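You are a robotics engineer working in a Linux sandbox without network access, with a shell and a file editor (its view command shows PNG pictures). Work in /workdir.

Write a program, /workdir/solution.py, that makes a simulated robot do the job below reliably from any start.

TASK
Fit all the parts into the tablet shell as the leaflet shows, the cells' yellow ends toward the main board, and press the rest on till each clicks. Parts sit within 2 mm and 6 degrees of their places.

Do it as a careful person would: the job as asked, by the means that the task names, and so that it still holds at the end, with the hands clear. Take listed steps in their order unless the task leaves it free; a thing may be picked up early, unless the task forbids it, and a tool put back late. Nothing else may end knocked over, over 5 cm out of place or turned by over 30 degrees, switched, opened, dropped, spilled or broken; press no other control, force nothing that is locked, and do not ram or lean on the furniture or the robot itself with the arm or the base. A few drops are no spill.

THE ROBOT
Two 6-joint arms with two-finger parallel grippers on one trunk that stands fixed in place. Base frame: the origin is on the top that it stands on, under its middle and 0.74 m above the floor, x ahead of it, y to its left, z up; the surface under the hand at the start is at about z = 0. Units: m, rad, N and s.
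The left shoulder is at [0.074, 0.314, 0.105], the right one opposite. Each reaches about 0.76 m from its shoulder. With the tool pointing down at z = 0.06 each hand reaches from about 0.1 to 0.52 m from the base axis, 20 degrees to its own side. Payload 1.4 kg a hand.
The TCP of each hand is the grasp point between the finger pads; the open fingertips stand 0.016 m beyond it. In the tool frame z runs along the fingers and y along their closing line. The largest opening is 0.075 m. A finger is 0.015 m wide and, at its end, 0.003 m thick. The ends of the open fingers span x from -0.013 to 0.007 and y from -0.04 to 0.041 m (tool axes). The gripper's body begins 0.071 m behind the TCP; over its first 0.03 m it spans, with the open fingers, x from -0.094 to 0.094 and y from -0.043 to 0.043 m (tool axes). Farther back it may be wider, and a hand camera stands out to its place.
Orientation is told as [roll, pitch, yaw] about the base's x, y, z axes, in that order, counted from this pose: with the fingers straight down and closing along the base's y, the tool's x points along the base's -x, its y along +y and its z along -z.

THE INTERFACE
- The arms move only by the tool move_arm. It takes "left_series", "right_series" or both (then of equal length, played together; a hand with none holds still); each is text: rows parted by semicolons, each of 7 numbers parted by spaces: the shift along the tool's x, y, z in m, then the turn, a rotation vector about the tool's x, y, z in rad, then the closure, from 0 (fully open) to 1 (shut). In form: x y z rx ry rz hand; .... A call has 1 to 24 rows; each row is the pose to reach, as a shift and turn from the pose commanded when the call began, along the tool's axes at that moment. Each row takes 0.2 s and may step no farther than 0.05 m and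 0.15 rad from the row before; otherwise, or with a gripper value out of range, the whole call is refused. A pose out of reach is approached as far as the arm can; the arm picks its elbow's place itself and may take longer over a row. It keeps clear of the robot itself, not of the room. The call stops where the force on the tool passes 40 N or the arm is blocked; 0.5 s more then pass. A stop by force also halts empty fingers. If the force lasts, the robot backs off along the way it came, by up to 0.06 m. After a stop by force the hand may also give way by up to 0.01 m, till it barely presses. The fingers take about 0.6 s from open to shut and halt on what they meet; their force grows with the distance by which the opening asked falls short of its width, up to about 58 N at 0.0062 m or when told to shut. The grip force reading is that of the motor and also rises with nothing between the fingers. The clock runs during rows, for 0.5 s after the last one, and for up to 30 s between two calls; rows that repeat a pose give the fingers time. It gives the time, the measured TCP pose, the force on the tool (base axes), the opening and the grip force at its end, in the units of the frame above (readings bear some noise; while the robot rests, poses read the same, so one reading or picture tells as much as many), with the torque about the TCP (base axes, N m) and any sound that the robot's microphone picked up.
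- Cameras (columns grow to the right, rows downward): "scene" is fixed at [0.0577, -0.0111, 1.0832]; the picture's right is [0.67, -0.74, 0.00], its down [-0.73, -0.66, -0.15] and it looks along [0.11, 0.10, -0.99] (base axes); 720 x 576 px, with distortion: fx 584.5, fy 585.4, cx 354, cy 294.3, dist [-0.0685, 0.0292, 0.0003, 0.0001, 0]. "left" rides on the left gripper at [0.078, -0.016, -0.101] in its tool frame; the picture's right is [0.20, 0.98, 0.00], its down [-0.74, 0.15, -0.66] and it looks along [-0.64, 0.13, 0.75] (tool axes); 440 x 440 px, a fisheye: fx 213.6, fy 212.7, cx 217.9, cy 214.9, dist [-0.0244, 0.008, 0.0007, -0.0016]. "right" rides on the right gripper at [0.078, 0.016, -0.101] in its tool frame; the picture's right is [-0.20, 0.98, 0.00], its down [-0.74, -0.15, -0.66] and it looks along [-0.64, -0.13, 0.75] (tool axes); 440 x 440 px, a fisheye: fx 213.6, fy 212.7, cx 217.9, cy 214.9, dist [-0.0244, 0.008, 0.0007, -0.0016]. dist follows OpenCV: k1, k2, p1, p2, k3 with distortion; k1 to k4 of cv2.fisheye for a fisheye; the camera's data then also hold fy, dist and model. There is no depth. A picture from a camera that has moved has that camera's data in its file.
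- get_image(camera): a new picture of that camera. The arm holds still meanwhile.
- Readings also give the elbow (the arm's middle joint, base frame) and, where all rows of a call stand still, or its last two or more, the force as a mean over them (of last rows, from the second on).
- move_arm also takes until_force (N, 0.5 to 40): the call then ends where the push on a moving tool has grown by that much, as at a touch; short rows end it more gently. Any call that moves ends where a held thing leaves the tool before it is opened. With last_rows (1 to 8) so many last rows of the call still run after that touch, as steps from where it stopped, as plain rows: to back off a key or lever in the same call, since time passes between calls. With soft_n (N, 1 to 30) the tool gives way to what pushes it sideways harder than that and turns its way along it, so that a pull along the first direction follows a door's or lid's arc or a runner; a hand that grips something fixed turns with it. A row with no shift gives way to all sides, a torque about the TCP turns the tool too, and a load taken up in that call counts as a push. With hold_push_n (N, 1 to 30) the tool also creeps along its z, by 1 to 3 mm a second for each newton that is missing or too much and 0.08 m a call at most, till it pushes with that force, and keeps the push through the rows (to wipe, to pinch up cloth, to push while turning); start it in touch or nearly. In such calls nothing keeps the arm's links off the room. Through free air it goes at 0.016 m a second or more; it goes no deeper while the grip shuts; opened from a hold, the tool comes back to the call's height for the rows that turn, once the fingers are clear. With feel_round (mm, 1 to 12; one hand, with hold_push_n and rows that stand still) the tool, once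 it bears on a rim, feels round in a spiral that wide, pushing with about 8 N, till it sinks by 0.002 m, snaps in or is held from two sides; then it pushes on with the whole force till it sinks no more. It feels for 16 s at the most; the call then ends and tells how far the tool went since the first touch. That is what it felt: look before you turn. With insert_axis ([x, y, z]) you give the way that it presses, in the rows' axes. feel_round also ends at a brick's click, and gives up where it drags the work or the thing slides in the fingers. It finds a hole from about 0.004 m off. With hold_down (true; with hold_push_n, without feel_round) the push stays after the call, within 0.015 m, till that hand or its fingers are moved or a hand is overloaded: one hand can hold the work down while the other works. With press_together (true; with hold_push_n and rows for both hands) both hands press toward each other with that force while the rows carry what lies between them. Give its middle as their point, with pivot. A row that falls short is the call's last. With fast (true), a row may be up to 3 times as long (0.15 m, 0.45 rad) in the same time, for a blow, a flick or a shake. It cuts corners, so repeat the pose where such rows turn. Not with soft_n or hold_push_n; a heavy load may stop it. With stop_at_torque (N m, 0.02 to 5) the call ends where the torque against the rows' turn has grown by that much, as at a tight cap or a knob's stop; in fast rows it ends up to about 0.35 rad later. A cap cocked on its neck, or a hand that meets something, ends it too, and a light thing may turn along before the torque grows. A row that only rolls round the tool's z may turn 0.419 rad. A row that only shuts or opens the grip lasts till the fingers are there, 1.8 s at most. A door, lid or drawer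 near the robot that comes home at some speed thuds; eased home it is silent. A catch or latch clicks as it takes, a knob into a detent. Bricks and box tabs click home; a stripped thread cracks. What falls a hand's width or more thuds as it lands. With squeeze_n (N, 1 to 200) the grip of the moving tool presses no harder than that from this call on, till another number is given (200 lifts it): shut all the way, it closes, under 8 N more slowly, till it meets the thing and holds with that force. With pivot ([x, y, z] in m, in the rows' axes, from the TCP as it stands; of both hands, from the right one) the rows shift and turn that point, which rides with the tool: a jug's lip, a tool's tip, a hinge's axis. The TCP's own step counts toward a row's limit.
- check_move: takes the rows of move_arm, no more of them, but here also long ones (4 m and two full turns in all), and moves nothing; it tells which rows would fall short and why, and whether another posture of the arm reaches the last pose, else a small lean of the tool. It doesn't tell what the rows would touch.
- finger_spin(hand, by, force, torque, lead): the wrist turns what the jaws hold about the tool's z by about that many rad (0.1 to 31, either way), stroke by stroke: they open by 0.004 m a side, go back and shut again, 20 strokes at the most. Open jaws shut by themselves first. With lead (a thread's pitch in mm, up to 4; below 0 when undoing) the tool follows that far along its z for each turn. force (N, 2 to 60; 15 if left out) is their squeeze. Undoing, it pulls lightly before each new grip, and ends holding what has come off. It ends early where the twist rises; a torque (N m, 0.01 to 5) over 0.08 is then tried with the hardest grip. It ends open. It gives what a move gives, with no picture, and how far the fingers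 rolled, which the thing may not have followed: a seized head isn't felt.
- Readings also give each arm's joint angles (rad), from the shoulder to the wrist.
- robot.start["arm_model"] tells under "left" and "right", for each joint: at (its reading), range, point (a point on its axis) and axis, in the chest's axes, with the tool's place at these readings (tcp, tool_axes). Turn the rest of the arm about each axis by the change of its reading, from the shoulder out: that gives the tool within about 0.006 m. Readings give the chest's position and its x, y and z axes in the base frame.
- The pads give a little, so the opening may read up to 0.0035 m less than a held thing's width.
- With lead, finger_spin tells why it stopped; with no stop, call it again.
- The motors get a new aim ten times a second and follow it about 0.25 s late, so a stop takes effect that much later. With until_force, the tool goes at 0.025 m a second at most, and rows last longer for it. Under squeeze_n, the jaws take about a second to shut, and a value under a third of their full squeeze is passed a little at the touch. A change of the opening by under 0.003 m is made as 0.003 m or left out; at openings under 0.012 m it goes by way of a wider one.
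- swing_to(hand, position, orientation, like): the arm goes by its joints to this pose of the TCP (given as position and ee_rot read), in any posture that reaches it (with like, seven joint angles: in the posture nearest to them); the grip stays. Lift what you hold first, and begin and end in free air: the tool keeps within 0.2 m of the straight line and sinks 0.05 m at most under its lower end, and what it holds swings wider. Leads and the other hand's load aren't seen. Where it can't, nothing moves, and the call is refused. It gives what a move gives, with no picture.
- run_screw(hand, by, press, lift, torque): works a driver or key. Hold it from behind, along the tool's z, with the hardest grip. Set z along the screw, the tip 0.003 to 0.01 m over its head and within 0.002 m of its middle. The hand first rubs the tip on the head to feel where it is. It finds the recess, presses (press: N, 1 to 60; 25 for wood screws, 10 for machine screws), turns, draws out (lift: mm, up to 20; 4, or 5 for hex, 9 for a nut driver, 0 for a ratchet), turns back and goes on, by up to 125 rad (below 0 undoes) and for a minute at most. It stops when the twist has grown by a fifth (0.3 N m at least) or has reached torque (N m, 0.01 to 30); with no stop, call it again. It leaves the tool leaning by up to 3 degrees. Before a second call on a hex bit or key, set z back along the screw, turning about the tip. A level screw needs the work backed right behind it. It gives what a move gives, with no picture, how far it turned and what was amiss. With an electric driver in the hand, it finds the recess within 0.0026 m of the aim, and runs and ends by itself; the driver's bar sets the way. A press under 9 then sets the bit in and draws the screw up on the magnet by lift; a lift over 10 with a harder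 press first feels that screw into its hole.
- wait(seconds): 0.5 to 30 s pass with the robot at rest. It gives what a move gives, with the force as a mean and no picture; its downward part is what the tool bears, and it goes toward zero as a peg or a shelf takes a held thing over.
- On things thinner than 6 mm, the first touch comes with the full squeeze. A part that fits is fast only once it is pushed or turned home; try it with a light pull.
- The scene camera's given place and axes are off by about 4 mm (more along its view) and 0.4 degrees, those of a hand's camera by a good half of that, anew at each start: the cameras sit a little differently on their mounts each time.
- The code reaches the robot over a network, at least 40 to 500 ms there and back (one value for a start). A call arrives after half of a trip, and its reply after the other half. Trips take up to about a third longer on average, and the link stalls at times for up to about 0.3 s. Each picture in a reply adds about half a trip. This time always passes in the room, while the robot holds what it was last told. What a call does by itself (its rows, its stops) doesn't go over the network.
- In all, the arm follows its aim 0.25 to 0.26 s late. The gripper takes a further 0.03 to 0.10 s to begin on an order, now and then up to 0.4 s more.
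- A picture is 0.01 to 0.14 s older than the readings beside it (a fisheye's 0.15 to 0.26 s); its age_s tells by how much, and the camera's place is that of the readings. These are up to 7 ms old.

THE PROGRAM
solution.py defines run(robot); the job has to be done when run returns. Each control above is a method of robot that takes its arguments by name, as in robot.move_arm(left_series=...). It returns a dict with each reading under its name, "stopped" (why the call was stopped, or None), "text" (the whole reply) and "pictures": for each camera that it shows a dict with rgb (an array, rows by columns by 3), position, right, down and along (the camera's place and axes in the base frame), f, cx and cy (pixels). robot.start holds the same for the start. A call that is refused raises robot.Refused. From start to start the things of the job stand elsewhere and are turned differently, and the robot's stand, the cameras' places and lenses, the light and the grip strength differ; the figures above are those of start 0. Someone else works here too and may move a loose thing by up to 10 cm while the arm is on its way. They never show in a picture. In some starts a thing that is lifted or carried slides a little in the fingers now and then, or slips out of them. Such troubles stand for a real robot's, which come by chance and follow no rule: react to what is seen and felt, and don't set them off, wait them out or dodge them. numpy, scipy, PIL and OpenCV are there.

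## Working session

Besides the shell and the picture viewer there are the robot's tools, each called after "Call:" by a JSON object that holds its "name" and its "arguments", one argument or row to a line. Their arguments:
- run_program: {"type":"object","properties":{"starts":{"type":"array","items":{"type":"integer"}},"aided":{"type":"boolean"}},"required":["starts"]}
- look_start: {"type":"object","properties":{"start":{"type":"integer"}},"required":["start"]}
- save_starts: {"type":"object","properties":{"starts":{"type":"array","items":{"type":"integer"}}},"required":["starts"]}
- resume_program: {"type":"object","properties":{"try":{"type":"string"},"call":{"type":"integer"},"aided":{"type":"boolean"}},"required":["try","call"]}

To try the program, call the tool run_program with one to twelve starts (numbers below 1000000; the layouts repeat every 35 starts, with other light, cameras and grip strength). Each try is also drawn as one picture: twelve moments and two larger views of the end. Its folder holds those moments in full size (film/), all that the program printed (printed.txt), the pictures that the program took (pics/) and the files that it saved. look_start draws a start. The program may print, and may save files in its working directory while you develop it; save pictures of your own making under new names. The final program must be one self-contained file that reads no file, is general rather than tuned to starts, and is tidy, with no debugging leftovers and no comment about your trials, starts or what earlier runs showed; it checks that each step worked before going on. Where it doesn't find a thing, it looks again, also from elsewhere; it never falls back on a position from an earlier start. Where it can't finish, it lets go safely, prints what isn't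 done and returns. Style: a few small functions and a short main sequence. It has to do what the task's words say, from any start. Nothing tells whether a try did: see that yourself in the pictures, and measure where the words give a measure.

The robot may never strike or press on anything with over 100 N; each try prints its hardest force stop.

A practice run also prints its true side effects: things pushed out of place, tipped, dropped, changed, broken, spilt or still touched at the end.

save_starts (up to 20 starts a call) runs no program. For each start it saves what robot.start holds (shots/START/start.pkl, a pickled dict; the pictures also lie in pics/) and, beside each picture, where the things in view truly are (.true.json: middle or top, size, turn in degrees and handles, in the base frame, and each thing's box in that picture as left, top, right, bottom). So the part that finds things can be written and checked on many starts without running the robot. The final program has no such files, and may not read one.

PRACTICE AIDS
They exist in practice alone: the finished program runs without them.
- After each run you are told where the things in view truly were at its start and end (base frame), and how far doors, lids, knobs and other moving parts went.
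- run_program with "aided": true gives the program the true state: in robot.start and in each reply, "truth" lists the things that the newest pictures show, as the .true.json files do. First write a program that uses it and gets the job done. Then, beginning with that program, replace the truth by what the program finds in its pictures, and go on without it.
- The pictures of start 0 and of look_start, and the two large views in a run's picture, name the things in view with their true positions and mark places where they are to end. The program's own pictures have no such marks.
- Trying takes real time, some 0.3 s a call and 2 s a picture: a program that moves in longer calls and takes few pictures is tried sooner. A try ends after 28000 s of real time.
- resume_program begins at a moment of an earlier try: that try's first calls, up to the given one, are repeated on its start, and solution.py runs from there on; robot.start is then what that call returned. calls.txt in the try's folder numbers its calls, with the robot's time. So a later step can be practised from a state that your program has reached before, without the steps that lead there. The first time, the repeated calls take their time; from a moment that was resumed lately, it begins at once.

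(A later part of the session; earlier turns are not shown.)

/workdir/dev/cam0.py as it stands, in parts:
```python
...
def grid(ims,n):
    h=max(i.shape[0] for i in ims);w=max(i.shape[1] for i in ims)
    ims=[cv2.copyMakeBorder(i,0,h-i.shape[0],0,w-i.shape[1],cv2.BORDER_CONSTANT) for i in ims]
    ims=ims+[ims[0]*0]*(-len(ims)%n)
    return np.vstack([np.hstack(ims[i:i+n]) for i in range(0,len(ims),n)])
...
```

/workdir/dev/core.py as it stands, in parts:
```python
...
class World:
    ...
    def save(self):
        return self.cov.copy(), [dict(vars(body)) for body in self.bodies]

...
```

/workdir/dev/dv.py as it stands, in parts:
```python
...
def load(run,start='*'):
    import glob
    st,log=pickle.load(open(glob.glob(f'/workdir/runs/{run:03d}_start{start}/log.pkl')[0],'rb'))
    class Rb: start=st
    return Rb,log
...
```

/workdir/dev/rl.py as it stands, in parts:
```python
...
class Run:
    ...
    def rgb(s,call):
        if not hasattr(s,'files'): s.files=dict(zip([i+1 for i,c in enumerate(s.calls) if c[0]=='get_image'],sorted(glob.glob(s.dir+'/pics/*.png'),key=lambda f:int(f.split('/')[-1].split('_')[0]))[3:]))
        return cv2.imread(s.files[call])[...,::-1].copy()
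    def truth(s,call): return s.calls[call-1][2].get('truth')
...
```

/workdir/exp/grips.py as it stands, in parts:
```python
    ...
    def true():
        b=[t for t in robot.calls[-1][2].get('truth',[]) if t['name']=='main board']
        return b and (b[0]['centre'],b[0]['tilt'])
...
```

```bash
cd /workdir && cat src/p8* exp/main.py exp/tangle.py build.py
```

```text
# ---------------------------------------------------------------- the job

NUDGED, SLID = [3, 3, 1.5, 60, 60, 100], [1.5, .5, 2, 60, 100, 30]


def close_in(bench, arm, part, goal, tolerance, tries):
    """Move and look till the tool, or the part that it holds, is where the goal wants it; false if it won't get there."""
    held = part.parent is arm.tool
    for attempt in range(tries + 4):
        if not arm.go(goal()):
            return False
        part.loosen([.03, .03, .1, 3, 3, 3] if held else [.15, .15, .1, 3, 3, 3])
        seen = bench.look(arm, part, SLID if held else None, blind=held and part.name in SHINY)
        point = part.local if held else np.eye(4)
        miss = twist(inv(goal() @ point) @ arm.tool.pose() @ point) / MM
        note('   miss', miss, '%.2f' % seen)  # dev
        if 0 <= seen < part.faint / 4 and not held:
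            return False
        if seen >= 0 and (abs(miss) < np.array(tolerance) * (1 + attempt / 10 + (attempt >= tries) / 2)).all():
            return True
    return False


def approach(bench, part):
    """Bring a hand over a part and choose a way to take it as it is seen from there; None if it is not there."""
    for _ in range(4):
        way, before = plan(bench, part), part.pose()
        way.arm.opening = min(OPEN, way.width + .02)
        way.arm.travel(raised(before @ way.grip, .045))
        part.loosen([1, 1, .2, 10, 10, 25])
        if bench.look(way.arm, part, [8, 8, 2, 80, 80, 150], 1) < part.faint:
            return None
        if norm(twist(inv(before) @ part.pose()) / [.006, .006, .002, .06, .06, .1]) < 1.5:
            break
    return way


def clasp(bench, part, way):
    """Close the fingers; tells where the part sits between them, seen while it still lies at its known height."""
    arm, closing = way.arm, way.grip[:3, 1]
    off = twist(inv(part.pose()) @ arm.tool.pose() @ inv(way.grip))
    if way.shallow:
        arm.push(min(22, 5 + 5 * len(part.failed)))
    arm.grip(0)
    note('   closed', arm.width, off * 1e3, 'plan z %.1f' % (way.grip[2, 3] * 1e3), arm.force)  # dev
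    if abs(arm.width - way.width) > .003:
        arm.grip(min(OPEN, way.width + 2 * GAP))
        return None
    part.nudge(np.r_[closing * (closing @ off[:3]), 0, 0, off[5]])
    part.loosen([.6, .6, .05, 8, 8, 15])
    bench.look(arm, part, rough=1)
    note('   clasp', twist(way.grip @ part.seen_from(arm.tool)) * 1e3)  # dev
    return part.seen_from(arm.tool)


def descend(bench, part, way, pose, gap=GAP):
    """Bring the open fingers down to where they are to shut, given the pose to take the part at."""
    arm, above = way.arm, lambda height: lambda: raised(pose() @ way.grip, height)
    arm.grip(min(OPEN, way.width + 2 * gap + .001))
    return (close_in(bench, arm, part, above(.011), [1.3, 1.3, 3, 40, 40, 40], 4)
            and close_in(bench, arm, part, above(.002 * way.shallow), [2, 1.5 if gap == GAP else .5, 1.3 + way.shallow, 60, 60, 40], 4))


def tucked(bench, part):
    """The shift that draws a part out from under the shell's edge; zero if it is free."""
    ticks = np.linspace(-1, 1, 21)
    x, y, z = apply(part.seen_from(bench.shell), part.corners.max(0) * list(itertools.product(ticks, ticks, [0]))).T
    depth = np.where((abs(x) < .125) & (z < .014), .085 - abs(y), 0).max()
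    return bench.shell.pose()[:3, 1] * np.sign(y.mean()) * (depth + .004) * (depth > 0)


def pick(bench, part, way):
    """Take a part and lift it; false unless it is in the fingers."""
    if not descend(bench, part, way, part.pose):
        return False
    arm, held, aside = way.arm, clasp(bench, part, way), tucked(bench, part)
    if held is not None and aside.any():
        note('   tucked', aside * 1e3)  # dev
        arm.shift(aside + (0, 0, .005), (.2, .5, .8, 1, 1))
    if way.shallow or aside.any():
        arm.ease()
    else:
        arm.go(raised(arm.tool.pose(), .035), 4)
    if held is not None and holds(way):
        part.put(arm.tool, held, [.15, .15, .5, 25, 25, 10])
    return part.parent is arm.tool


def place(bench, part, way):
    """Carry the held part to just over its target; false if it doesn't get there."""
    arm, target = way.arm, lambda: bench.shell.pose() @ way.target
    above = lambda height: lambda: raised(target() @ inv(part.local), height)
    if not arm.travel(above(.03)()) or not holds(way):
        return False
    seen = bench.look(arm, part, SLID, 1)
    height = release_height(bench, part, target(), inv(part.local), way.width)
    note('   in hand', twist(way.grip @ part.local) * 1e3, 'release', height, '%.2f' % seen)  # dev
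    slack = 3 if not way.target[2, 3] else .35 if part.name == 'cell' else .5
    return (close_in(bench, arm, part, above(height + .005), [2, 2, 3, 60, 60, 60], 2) and
            close_in(bench, arm, part, above(height), [slack, slack, 1.2, 40, 40, slack / part.radius], 10))


def holds(way):
    return way.arm.width > way.width - .003


def lower(bench, part, way):
    """Bring a held part straight down till it is just clear of what lies below."""
    arm, others = way.arm, bench.known(part)
    footprint, height = bench.ground(part, part.pose(), 1)
    room = min(*apply(part.pose(), footprint)[:, 2] - height, finger_room(arm.tool.pose(), way.width, .002, others))
    arm.go(raised(arm.tool.pose(), min(0, .004 - room)), 4)


def release(bench, part, way):
    """Open as wide as there is room, come clear and see where the part lies; false if it is not seen."""
    arm, tool = way.arm, way.arm.tool.pose()
    note('   drop', holds(way) and offset(bench, part, way.target))  # dev
    gaps = [gap for gap in (.006, .004, .003) if finger_room(tool, way.width, gap, bench.known(part)) > 0
            and finger_room(tool, way.width + 2 * gap, 0, [part]) > -MM]
    if holds(way) and norm(offset(bench, part, way.target)[:2]) < 5:
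        pose = part.seen_from(bench.shell)
        part.put(bench.shell, flat(*pose[:2, 3], way.target[2, 3] + MM, heading(pose)), [1, 1, 1, 25, 25, 25])
    else:
        bench.settle(part)
    arm.grip(min(OPEN, way.width + 2 * max(gaps, default=.002)))
    arm.go(raised(arm.tool.pose(), .022))
    return bench.look(arm, part, NUDGED, 1) > part.faint / 2


def carry(bench, part):
    """Take a part to its seat or a place to regrip it; false if it is then not seen."""
    way = approach(bench, part)
    if not way:
        part.decoys.append(part.place())
        return False
    part.last = part.place()
    if not pick(bench, part, way):
        part.failed.append(way.mark)
        way.arm.go(raised(part.pose() @ way.grip, .03))
        part.loosen([2, 2, .5, 30, 30, 60])
        return True
    if not any(place(bench, part, way) for _ in range(3) if holds(way)) and holds(way):
        lower(bench, part, way)
    part.last = part.place()
    return release(bench, part, way)


def offset(bench, part, seat):
    return twist(inv(bench.shell.pose() @ seat) @ part.pose()) / MM


def seat_near(bench, part):
    """The seat that a part lies squarely in or just beside, if any."""
    for seat in free_seats(bench, part):
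        off = offset(bench, part, seat)
        if norm(off[:2]) < 6 and (abs(off[5]) < 80 or part.name == 'motor'):
            return seat


def hover(bench, part, spot):
    """Bring shut fingertips just over a spot of a part; gives their arm, or None if they don't get there."""
    point = lambda: apply(part.pose(), [*np.array(spot) * MM, .01])
    arm, turn = pressing(bench, point() - [0, 0, .007])

    def above():
        pose = flat(*point()) @ turn
        return raised(pose, .003 - finger_room(pose, 0, 0, bench.known()))

    arm.opening = 0
    arm.travel(raised(above(), .02))
    arm.grip(0)
    part.loosen([.5, .5, .2, 5, 5, 15])
    bench.look(arm, part, NUDGED if part.seat is None else None, 1)
    note('   laid', offset(bench, part, min(free_seats(bench, part), key=lambda seat: norm(offset(bench, part, seat)[:2]))))  # dev
    if seat_near(bench, part) is not None and close_in(bench, arm, part, above, [1, 1, 2, 90, 90, 90], 5):
        return arm


def centre(bench, part, seat):
    """Shift a part that lies beside its seat by shutting the fingers on it with the hand over the seat; false if they can't."""
    off, home = offset(bench, part, seat)[:3] * (MM, MM, 0), lambda: raised(bench.shell.pose() @ seat, MM / 2)
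    gap = .002 + max(.0016, abs(off).max())
    poses, widths, shallow, marks, costs = grips(bench, part, home(), gap)
    across = abs(poses[:, :3, 1] @ off)
    useful = (across > min(.0008, .6 * norm(off))) & (costs < 9) & (widths / 2 + across < OPEN / 2 - MM)
    arm, k = choose(bench, home() @ poses, np.where(useful, costs - 2000 * across, np.inf))
    if arm is None:
        return False
    way = Way(0, arm, poses[k], widths[k], shallow[k], marks[k], seat)
    note('   centre', off * 1e3, arm.side, way.mark, way.shallow)  # dev
    arm.opening = opening = min(OPEN, way.width + 2 * gap + .001)
    arm.travel(raised(home() @ way.grip, .025))
    bench.look(arm, part, NUDGED, 1)
    if descend(bench, part, way, home, gap):
        if way.shallow:
            arm.push(4)
        arm.grip(0, 10)
        note('   squeezed', arm.width, twist(inv(home() @ way.grip) @ arm.tool.pose()) * 1e3)  # dev
        arm.grip(opening)
        closing = way.grip[:3, 1]
        part.nudge(np.r_[-closing * (closing @ off), 0, 0, 0])
    arm.ease()
    part.loosen([1, 1, .7, 30, 30, 20])
    bench.look(arm, part, NUDGED, 1)
    note('   centred', offset(bench, part, seat))  # dev
    return True


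def press(bench, part, spot):
    """Press a spot of a part, ever harder, till it clicks."""
    arm, heard = hover(bench, part, spot), len(bench.sounds)
    if arm is None:
        return
    for force in (13, 22, 30, 30):
        if 'snap' in bench.sounds[heard:] or not arm.push(force):
            break
        note('   press', spot, force, arm.force, bench.sounds[heard:])  # dev
    arm.ease()
    if 'snap' not in bench.sounds[heard:]:
        part.loosen([.7, .7, .7, 20, 20, 20])
        bench.look(arm, part, NUDGED, 1)


def fitted(bench, part, heard):
    """True if a part is in a seat: a cell lying flat in it, anything else having clicked since so many sounds."""
    seat = seat_near(bench, part)
    if seat is not None and part.name == 'cell':
        return (abs(offset(bench, part, seat)) < [.9, .9, 1.2, 20, 20, 25]).all()
    return seat is not None and bench.sounds[heard:][-1:] == ['snap']


def fasten(bench, part, heard):
    """If a part lies at a seat, get it home; true if it is then fitted."""
    note('   lies', offset(bench, part, min(free_seats(bench, part), key=lambda seat: norm(offset(bench, part, seat)[:2]))))  # dev
    spots, doubtful = itertools.cycle(PRESS.get(part.name, [(0, 0)])), part.name == 'cell'
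    for _ in range(6):
        seat = seat_near(bench, part)
        if seat is None or fitted(bench, part, heard):
            break
        miss = norm(offset(bench, part, seat)[:2])
        if (doubtful or miss > 1.1) and centre(bench, part, seat):
            doubtful = part.name == 'cell'
        elif miss < 1.6 and part.name != 'cell':
            press(bench, part, next(spots))
            doubtful = True
        else:
            break
    if not fitted(bench, part, heard):
        return False
    part.seat = seat_near(bench, part)
    part.put(bench.shell, part.seat, [.3, .3, .2, 3, 3, 8])
    bench.look(next(arm for arm in bench.arms if not arm.parked), part, rough=1)
    note('   DONE', part.name, offset(bench, part, part.seat))  # dev
    return True


def fit_in(bench, part):
    """Get one part into a seat, however often it has to be found and taken again."""
    part.last, heard = part.place(), len(bench.sounds)
    for attempt in range(15):
        note('PART', part.name, attempt)  # dev
        if not carry(bench, part):
            part.found = False
            bench.seek([part], part.last, NEARBY)
        if fasten(bench, part, heard):
            return
    raise Unfinished(f'the {part.name} does not stay in its seat')


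def secure(bench, last):
    """Press again, nearest first, as long as a part that has clicked is heard to have come loose."""
    latched = [part for part in bench.parts if part.seat is not None and part.name != 'cell']
    loose = lambda: bench.sounds.count('snap') - bench.sounds.count('pop') < len(latched)
    for part in sorted(latched, key=lambda part: norm(part.place() - last.place())):
        if loose():
            note('SECURE', part.name)  # dev
            press(bench, part, PRESS.get(part.name, [(0, 0)])[0])
    if loose():
        raise Unfinished('a part has come loose')


def assemble(bench):
    for name in SEATS:
        for part in sorted((part for part in bench.parts if part.name == name), key=lambda part: -part.place()[2]):
            fit_in(bench, part)
            secure(bench, part)


def run(robot):
    bench = Bench(robot)
    try:
        bench.survey()
        assemble(bench)
    except Unfinished as trouble:
        print(f'Stopped, as {trouble}. Not fitted:', ', '.join(part.name for part in bench.parts if part.seat is None))
    for arm in bench.arms:
        arm.park(True)
import pickle,traceback,os
np.set_printoptions(precision=2,suppress=True,linewidth=220)
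class Logged:
    def __init__(s,robot): s.robot=robot; s.start=robot.start; s.Refused=robot.Refused; s.calls=[]; s.t=0; s.fits=[]; s.out=open('log.txt','w',buffering=1)
    def __getattr__(s,name):
        def call(**k):
            try: r=getattr(s.robot,name)(**k)
            except s.Refused as e: s.calls.append((name,k,str(e))); raise
            s.t=r.get('t',s.t); s.calls.append((name,k,{a:b for a,b in r.items() if a!='pictures'}))
            for p in r.get('pictures',{}).values(): p['call']=len(s.calls)
            x=[l for l in r['text'].split('\n') if l and not l.startswith(('left_','right_','chest','t:','taken')) and 'joints allow' not in l and 'went since' not in l and l!='heard: snap' and not l.startswith(('every row','stops so far','head pan','hardest press'))]
            if x: note('   !',name,str(x)[:300])
            return r
        return call
def note(*a): print('%4d %4d'%(len(LOG.calls),LOG.t),*a,file=LOG.out)
def record(what,view,sk,name,*a):
    if sk is None: return
    LOG.fits.append((what,{k:v for k,v in view.picture.items() if k!='rgb'},view.camera.gain,view.camera.pose(),name,a,[(getattr(b,'name','finger'),b.slot.start,b.pose(),getattr(b.parent,'name',None if b.parent is None else 'tool'),b.local) for b in sk.bodies]))
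    LOG.last=LOG.__dict__.get('last',[]); print('            .',what,str(name).replace(' ','_'),*['%.2f'%x if abs(x)<1.01 else '%.0f'%x for x in a],file=LOG.out)
job=run
def run(robot):
    global LOG; LOG=Logged(robot)
    try: job(LOG)
    except Exception: note(traceback.format_exc())
    finally: note('END cpu',time.process_time()); pickle.dump((LOG.calls,LOG.fits),open('log.pkl','wb'))
def assemble(bench):
    part=[p for p in bench.parts if p.name=='main board'][0]
    def tell(tag,arm):
        r=LOG.get_image(camera=arm.side)
        note('TRUTH',tag,[(''.join(w[:2] for w in t['name'].split()),t['centre'],t['yaw'],t['tilt']) for t in r['truth'] if t['tilt'] or t['centre'][2]>.02])
    for _ in range(3):
        way=approach(bench,part)
        if way is None: return
        tell('before',way.arm)
        if pick(bench,part,way): break
        way.arm.go(raised(part.pose() @ way.grip, .03))
    tell('lifted',way.arm)
import sys,glob
core=''.join(open(f).read() for f in sorted(glob.glob('/workdir/src/p*.py')))
open('/workdir/dev/core.py','w').write(core)
if len(sys.argv)>1:
    open('/workdir/solution.py','w').write(core+'\n\n'+''.join(open(f).read() for f in sys.argv[1:]))
```

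```bash
cd /workdir && cp -r src /tmp/src_ctx8 && ls runs | tail -8 && for s in 50 56 64; do echo == $s; grep -v '^            \.' runs/027_start$s/log.txt | cut -c1-330 | tail -32; done
```

```text
026_start232
026_start254
027_start42
027_start48
027_start50
027_start56
027_start64
027_start66
== 50
   5    3 found shell score 0.90 [ 313.06 -212.18    0.03] -89.97613800033493
   6    3 scene [ 313.06 -212.23    0.03] -89.97213273769377
   7    3 found left tray score 0.90 [334.03  43.23  -0.11] -89.96569740554786
   7    3    settled [ -35.2  -110.71]
   7    3 found cell score 0.77 [212.85 -63.98   5.22] 112.53550739846044
   7    3    settled [-37.72 -38.35]
   7    3 found cell score 0.57 [299.42 231.28  -0.06] 16.609289712891798
   7    3    settled [47.43  2.67]
   7    3 found main board score 0.70 [ 347.3  -589.75    0.16] -67.48930837384655
  12   27 found right tray score 0.74 [ 257.58 -495.09    0.15] -104.01596785759463
  12   27   plan 4.5 right lean -0.10 (8, 0, np.False_) True [ 0.  48.  19.3]
  16   34    shifted [-11.64  -6.65  10.43 -44.67 -50.86   0.11]
  16   34    shifted [-12.07  -5.97  11.67 -18.61 -39.66  -4.05]
  16   34   plan 3.2 right lean 0.00 (8, 0, np.False_) False [ 0.  48.  19.3]
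  20   38   plan 2.8 right lean 0.00 (0, 0, np.False_) True [ 0.  48.  19.3]
  25   42 TRUTH before [('bace', [0.213, -0.062, 0.006], 113.0, 6), ('bace', [0.307, 0.236, 0.006], 16.0, 6), ('mabo', [0.338, -0.575, 0.016], -68.0, 4), ('lori', [0.298, -0.57, 0.013], -103.0, 1)]
  28   47    miss [ 0.    0.7  -0.6  -1.36  3.76  0.33] 0.79
  30   49    miss [ 0.75  0.07 -0.01 -2.7  -3.48 -0.03] 0.77
  32   55    closed 0.0051 [-0.62  0.11  2.03  2.7  -3.48  0.03] plan z 1.4 [ 1.2 -0.1  4.6]
  33   55    clasp [ 0.25 -0.03 -0.58 -2.    1.76  0.53]
  36   59 TRUTH lifted [('bace', [0.213, -0.062, 0.006], 113.0, 6), ('bace', [0.307, 0.236, 0.006], 16.0, 6), ('mabo', [0.333, -0.568, 0.04], -68.0, 2)]
  38   67 END cpu 15.799392172
== 56
   5    2 found shell score 0.89 [ 307.62 -106.97    0.07] -90.11212388154716
   6    2 scene [ 307.6  -106.98    0.07] -90.10525585613998
   7    2 found left tray score 0.67 [310.19 177.05   0.03] -87.26806457208954
   7    2    settled [2.35 2.14]
   7    2 found cell score 0.79 [107.62  63.     0.03] 10.39449590751708
   7    2    settled [ 5.26 11.52]
   7    2 found main board score 0.72 [ 305.13 -400.7     0.16] -75.65700699221357
  15   26 found right tray score 0.81 [ 282.95 -412.85   -0.26] -115.75418170116427
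  51   97    settled [-42.19 193.72]
  51   97 found cell score 0.67 [394.88 267.02   8.16] 166.00735229632272
  51   97   plan 3.4 right lean 0.00 (1, 0, np.False_) True [ 0.  48.  19.3]
  59  111 TRUTH before [('bace', [0.392, 0.266, 0.01], 165.0, 11), ('mabo', [0.302, -0.389, 0.015], -75.0, 1), ('loshca', [0.277, -0.414, 0.013], -115.0, 1)]
  62  114    miss [-0.8  -0.54 -0.98  2.97 -4.3   1.68] 0.82
  64  116    miss [-0.14 -0.06 -1.16  1.8  -0.91 -0.51] 0.76
  66  121    closed 0.0 [ 0.04  0.12  3.17  0.91 -1.8   0.51] plan z 1.4 [ 0.8 -0.1  3. ]
  70  125   plan 2.9 right lean 0.00 (1, 0, np.False_) True [ 0.  48.  19.3]
  74  126    shifted [ -8.23  -4.15  -1.8  365.91  19.04  62.78]
  74  126   plan 2.9 right lean 0.00 (1, 0, np.False_) True [ 0.  48.  19.3]
  79  129 TRUTH before [('bace', [0.392, 0.266, 0.01], 165.0, 11), ('mabo', [0.295, -0.383, 0.013], -71.0, 23), ('loshca', [0.292, -0.414, 0.013], -55.0, 2), ('shshca', [0.299, -0.358, 0.016], -110.0, 23)]
  82  132    miss [ 0.88 -0.68  0.49  0.64  7.62 -0.18] 0.67
  84  133    miss [ 1.71  1.18  0.2  -2.78  8.52  2.71] 0.50
  86  138    closed 0.011 [-1.19 -0.95  1.55 -8.52  2.78 -2.71] plan z 1.4 [-1.1 -0.7  4.4]
  87  138    clasp [-0.27  1.12  1.32 31.16  2.91 27.17]
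  90  140 TRUTH lifted [('bace', [0.392, 0.266, 0.01], 165.0, 11), ('mabo', [0.293, -0.381, 0.048], -70.0, 25)]
  92  146 END cpu 37.145076239
== 64
  10   13 found shell score 0.91 [ 321.34 -116.83   -0.01] -92.13963658644062
  11   13 scene [ 317.66 -113.54    0.01] -89.85720475869738
  12   13 found left tray score 0.90 [348.32 148.22  -0.04] -88.17451111291453
  12   13    settled [-207.97   34.68]
  12   13 found cell score 0.79 [466.38 240.57   6.27] 96.21108028950977
  12   13    settled [59.66 31.05]
  12   13 found cell score 0.75 [288.56 319.96   0.05] 75.81876768133647
  44   90 found right tray score 0.74 [ 277.31 -383.31   -0.08] -105.02899106822927
  47   95    settled [-113.78 -391.44]
  47   95 found main board score 0.62 [ 267.37 -458.82   10.14] -174.82371256249002
  47   95   plan 2.5 right lean 0.10 (6, 2, np.False_) True [ 0.  48.  19.3]
  53  107 END cpu 43.167077639
```

```bash
cd /workdir && ls runs/027_start56 runs/027_start56/film runs/027_start56/pics | head -60; cat dev/rl.py; cat dev/ov.py; cat ls.py
```

```text
runs/027_start56:
calls.txt
film
film.png
log.pkl
log.txt
pics
printed.txt
solution.py

runs/027_start56/film:
00_0s.png
01_4s.png
02_22s.png
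03_34s.png
04_45s.png
05_57s.png
06_73s.png
07_88s.png
08_102s.png
09_115s.png
10_137s.png
11_147s.png

runs/027_start56/pics:
000_left.json
000_left.png
000_right.json
000_right.png
000_scene.json
000_scene.png
002_left.json
002_left.png
004_right.json
004_right.png
005_scene.json
005_scene.png
006_scene.json
006_scene.png
007_scene.json
007_scene.png
014_right.json
014_right.png
017_right.json
017_right.png
021_right.json
021_right.png
025_right.json
025_right.png
026_scene.json
026_scene.png
030_right.json
030_right.png
034_right.json
034_right.png
037_right.json
037_right.png
041_right.json
041_right.png
042_scene.json
from dv import *
import core,glob,json
core.note=print; core.record=lambda *a:0
class Run:
    def __init__(s,run,start):
        s.dir=glob.glob(f'/workdir/runs/{run:03d}_start{start}')[0]; s.calls,s.fits=pickle.load(open(s.dir+'/log.pkl','rb'))
        s.by={}
        for f in s.fits: s.by[f[1].get('call',0)]=f
    def rgb(s,call):
        if not hasattr(s,'files'): s.files=dict(zip([i+1 for i,c in enumerate(s.calls) if c[0]=='get_image'],sorted(glob.glob(s.dir+'/pics/*.png'),key=lambda f:int(f.split('/')[-1].split('_')[0]))[3:]))
        return cv2.imread(s.files[call])[...,::-1].copy()
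    def truth(s,call): return s.calls[call-1][2].get('truth')
    def case(s,call,shapes=None,f=None):
        """world with camera fixed and each body free at its logged pose"""
        what,pic,gain,cam,name,a,bodies=f or s.by[call]; w=World(); C=Camera(w,None,cam,[0]*6); C.gain=gain; B=[]; k=-1
        for n,slot,pose,parent,local in bodies:
            b=Body(w,None,pose,[0]*6,finger_shape(k) if n=='finger' else (shapes or SHAPES)[n]); b.name=b.kind=n; b.was=parent; b.id=slot; B.append(b)
            if n=='finger': k=1
        return w,View({**pic,'rgb':s.rgb(call)},C),B,name
def wire(v,B,wanted,k=4,pad=14,bright=1,draw=True,size=None):
    sk=Sketch(v,B); sk.trace(wanted); sk.compare(2,.25); sk.pull(np.zeros(len(sk.points)),.5)
    uv=v.project(np.concatenate([apply(inv(v.camera.pose())@b.pose(),np.concatenate([s.corners for s in b.solids])) for b in wanted]))
    lo=np.maximum(0,uv.min(0)-pad).astype(int); hi=np.minimum(np.array(v.free.shape[::-1]),uv.max(0)+pad).astype(int)
    if size: k=max(1,int(size/max(hi-lo)))
    return overlay(sk if draw else None,k,(*lo,*hi),v,bright)
from rl import *
import sys
# ov.py RUN START calls [name] [size] [raw]
R=Run(int(sys.argv[1]),sys.argv[2]); ims=[]; size=int(sys.argv[5]) if len(sys.argv)>5 else 400
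for c in eval(sys.argv[3]):
    c=max(k for k in R.by if k<=c); w,v,B,name=R.case(c); name=sys.argv[4] if len(sys.argv)>4 and sys.argv[4]!='-' else name
    T=[b for b in B if b.name==name]; eye=v.camera.pose(); T=[min(T,key=lambda b:norm(b.pose()[:3,3]-apply(eye,[0,.03,.12])))]
    for d in ((0,1) if 'raw' in sys.argv else (1,)): ims.append(wire(v,B,T,size=size,draw=d))
save('a',grid(ims,min(len(ims),max(1,1300//size))))
import sys,glob,re
# ls.py RUN [START...] : one line per attempt
for f in sorted(glob.glob('/workdir/runs/%03d_start*/log.txt'%int(sys.argv[1]))):
    s=f.split('start')[1].split('/')[0]
    if len(sys.argv)>2 and s not in sys.argv[2:]: continue
    out=[]; cur=''
    for l in open(f):
        w=l.split()
        if len(w)<3 or not w[0].isdigit():
            if 'Error' in l: out.append(l.strip()[:100])
            continue
        k=w[2]
        if 'head pan' in l and l.count("', '")==0 and l.count('", ')==0: continue
        if k=='PART':
            if cur: out.append(cur)
            cur='%s:%s'%(w[0],''.join(x[:2] for x in w[3:-1]))
        elif k=='plan': cur+=' '+w[4][0].upper()+w[3].split('.')[0]
        elif k=='closed': cur+=' c'
        elif k=='drop': cur+=' LOST' if 'False' in l else 'd'
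        elif k=='press': cur+='P' if 'snap' in l else 'p'
        elif k=='centre': cur+='s'
        elif k=='tucked': cur+='t'
        elif k=='DONE': cur+='+'
        elif k=='found' and cur: cur+=' f'
        elif k in('moved','SECURE'): cur+=' '+k
        elif k=='!': cur+=' !'+('left' if 'left the tool' in l else 'lean' if 'leant' in l or 'blocked' in l else 'chk' if 'check_move' in l else 'reach' if 'out of reach' in l else 'pop' if 'pop' in l else 'thud' if 'thud' in l else 'force' if 'force' in l else l.split('[')[1][:30])
        elif k=='late': cur+='~'
        elif k=='END': cur+=' END'+w[0]
    out.append(cur)
    print(s,'|',' | '.join(re.sub(r' [LR][0-4] cdp*P?\+$','',o) if 1 else o for o in out))
```

```bash
cd /workdir && python3 - <<'E'
import json,glob
for L in range(35):
    f=glob.glob(f'shots/{L}/pics/*scene*.true.json')
    t=json.load(open(f[0]))
    if L==0: print(type(t), (t if isinstance(t,list) else t)[0] if isinstance(t,list) else list(t.keys()))
    break
E
cat tab.py | head -30
```

```text
<class 'dict'> ['time_s', 'things']
import json,pickle,numpy as np
for s in range(35):
    d=pickle.load(open(f'shots/{s}/start.pkl','rb'))
    th={}
    for c in ['scene','left','right']:
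        for t in json.load(open(f'shots/{s}/pics/000_{c}.true.json'))['things']:
            th[(t['name'],tuple(t['centre']))]=t
    p=d['pictures']['scene']
    print(f"== {s} cam {p['position']} f {p['f']} n={len(th)} L {d['left_position']} R {d['right_position']} base {d['arm_model']['left']['point'][0]} {d['arm_model']['right']['point'][0]} chest {d['chest position']}")
    out=[]
    for k,t in th.items():
        if t['name'] in('battery cell','main board','large camera','charging board','long ribbon') or t['name'] not in ('short ribbon','speaker box','small camera','vibration motor','long shield can','short shield can'):
            out.append(f"{t['name'][:6]} {t['centre']} y{t['yaw']:.0f} t{t['tilt']}")
    print('   ',' | '.join(out))
```

```bash
cd /workdir/dev && rm -f ../v/a.png; python3 ov.py 27 56 "[56,62,64,74]" "main board" 420 raw; python3 - <<'E'
from rl import *
R=Run(27,56)
for c in (59,79,90):
    print(c,[(t['name'],t['centre'],t['yaw'],t['tilt']) for t in R.truth(c) if 'can' in t['name'] or 'main' in t['name'] or 'spread' in t['name'] or 'copper' in t['name']])
for c in range(62,70): print(c,R.calls[c-1][0],{k:v for k,v in R.calls[c-1][1].items() if 'series' not in k}, R.calls[c-1][2].get('right_position'),R.calls[c-1][2].get('right_grip_width'))
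E
```

```text
59 [('main board', [0.302, -0.389, 0.015], -75.0, 1), ('long shield can', [0.277, -0.414, 0.013], -115.0, 1), ('copper heat spreader', [0.335, -0.408, 0.013], -115.0, 0)]
79 [('main board', [0.295, -0.383, 0.013], -71.0, 23), ('long shield can', [0.292, -0.414, 0.013], -55.0, 2), ('short shield can', [0.299, -0.358, 0.016], -110.0, 23)]
90 [('main board', [0.293, -0.381, 0.048], -70.0, 25), ('long shield can', [0.296, -0.414, 0.006], -95.0, 0), ('short shield can', [0.298, -0.358, 0.013], -114.0, 0)]
62 get_image {'camera': 'right'} None None
63 move_arm {} [0.2933, -0.3884, 0.035] 0.02
64 get_image {'camera': 'right'} None None
65 move_arm {'hold_push_n': 5, 'insert_axis': [-0.012304071230739446, -0.007004130197206802, 0.9998997709726458]} [0.2929, -0.3882, 0.03] 0.02
66 move_arm {'squeeze_n': 18} [0.2922, -0.3886, 0.0284] 0.0
67 move_arm {'squeeze_n': 18} [0.2908, -0.3866, 0.0278] 0.0188
68 move_arm {} [0.292, -0.3877, 0.0635] 0.019
69 swing_to {'hand': 'right', 'position': [0.2921934943318142, -0.3876795739985716, 0.06347810818811711], 'orientation': [0.07290359228224241, 0.05479716724782646, 0.31938073041589604]} [0.2923, -0.3873, 0.0635] 0.019Traceback (most recent call last):
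  File "/workdir/dev/ov.py", line 7, in <module>
    T=[b for b in B if b.name==name]; eye=v.camera.pose(); T=[min(T,key=lambda b:norm(b.pose()[:3,3]-apply(eye,[0,.03,.12])))]
                                                              ~~~^^^^^^^^^^^^^^^^^^^^^^^^^^^^^^^^^^^^^^^^^^^^^^^^^^^^^^^^^^^^
ValueError: min() iterable argument is empty
```

View /workdir/v/a.png

```text
The path /workdir/v/a.png does not exist. Please provide a valid path.
```

```bash
cd /workdir/dev && python3 - <<'E'
from rl import *
R=Run(27,56)
ims=[]
for c in [59,62,64,74]:
    im=R.rgb(c); ims.append(cv2.resize(im[100:330,90:350],None,None,2,2,cv2.INTER_CUBIC))
save('a',grid(ims,2))
E
```

```text
(no output)
```

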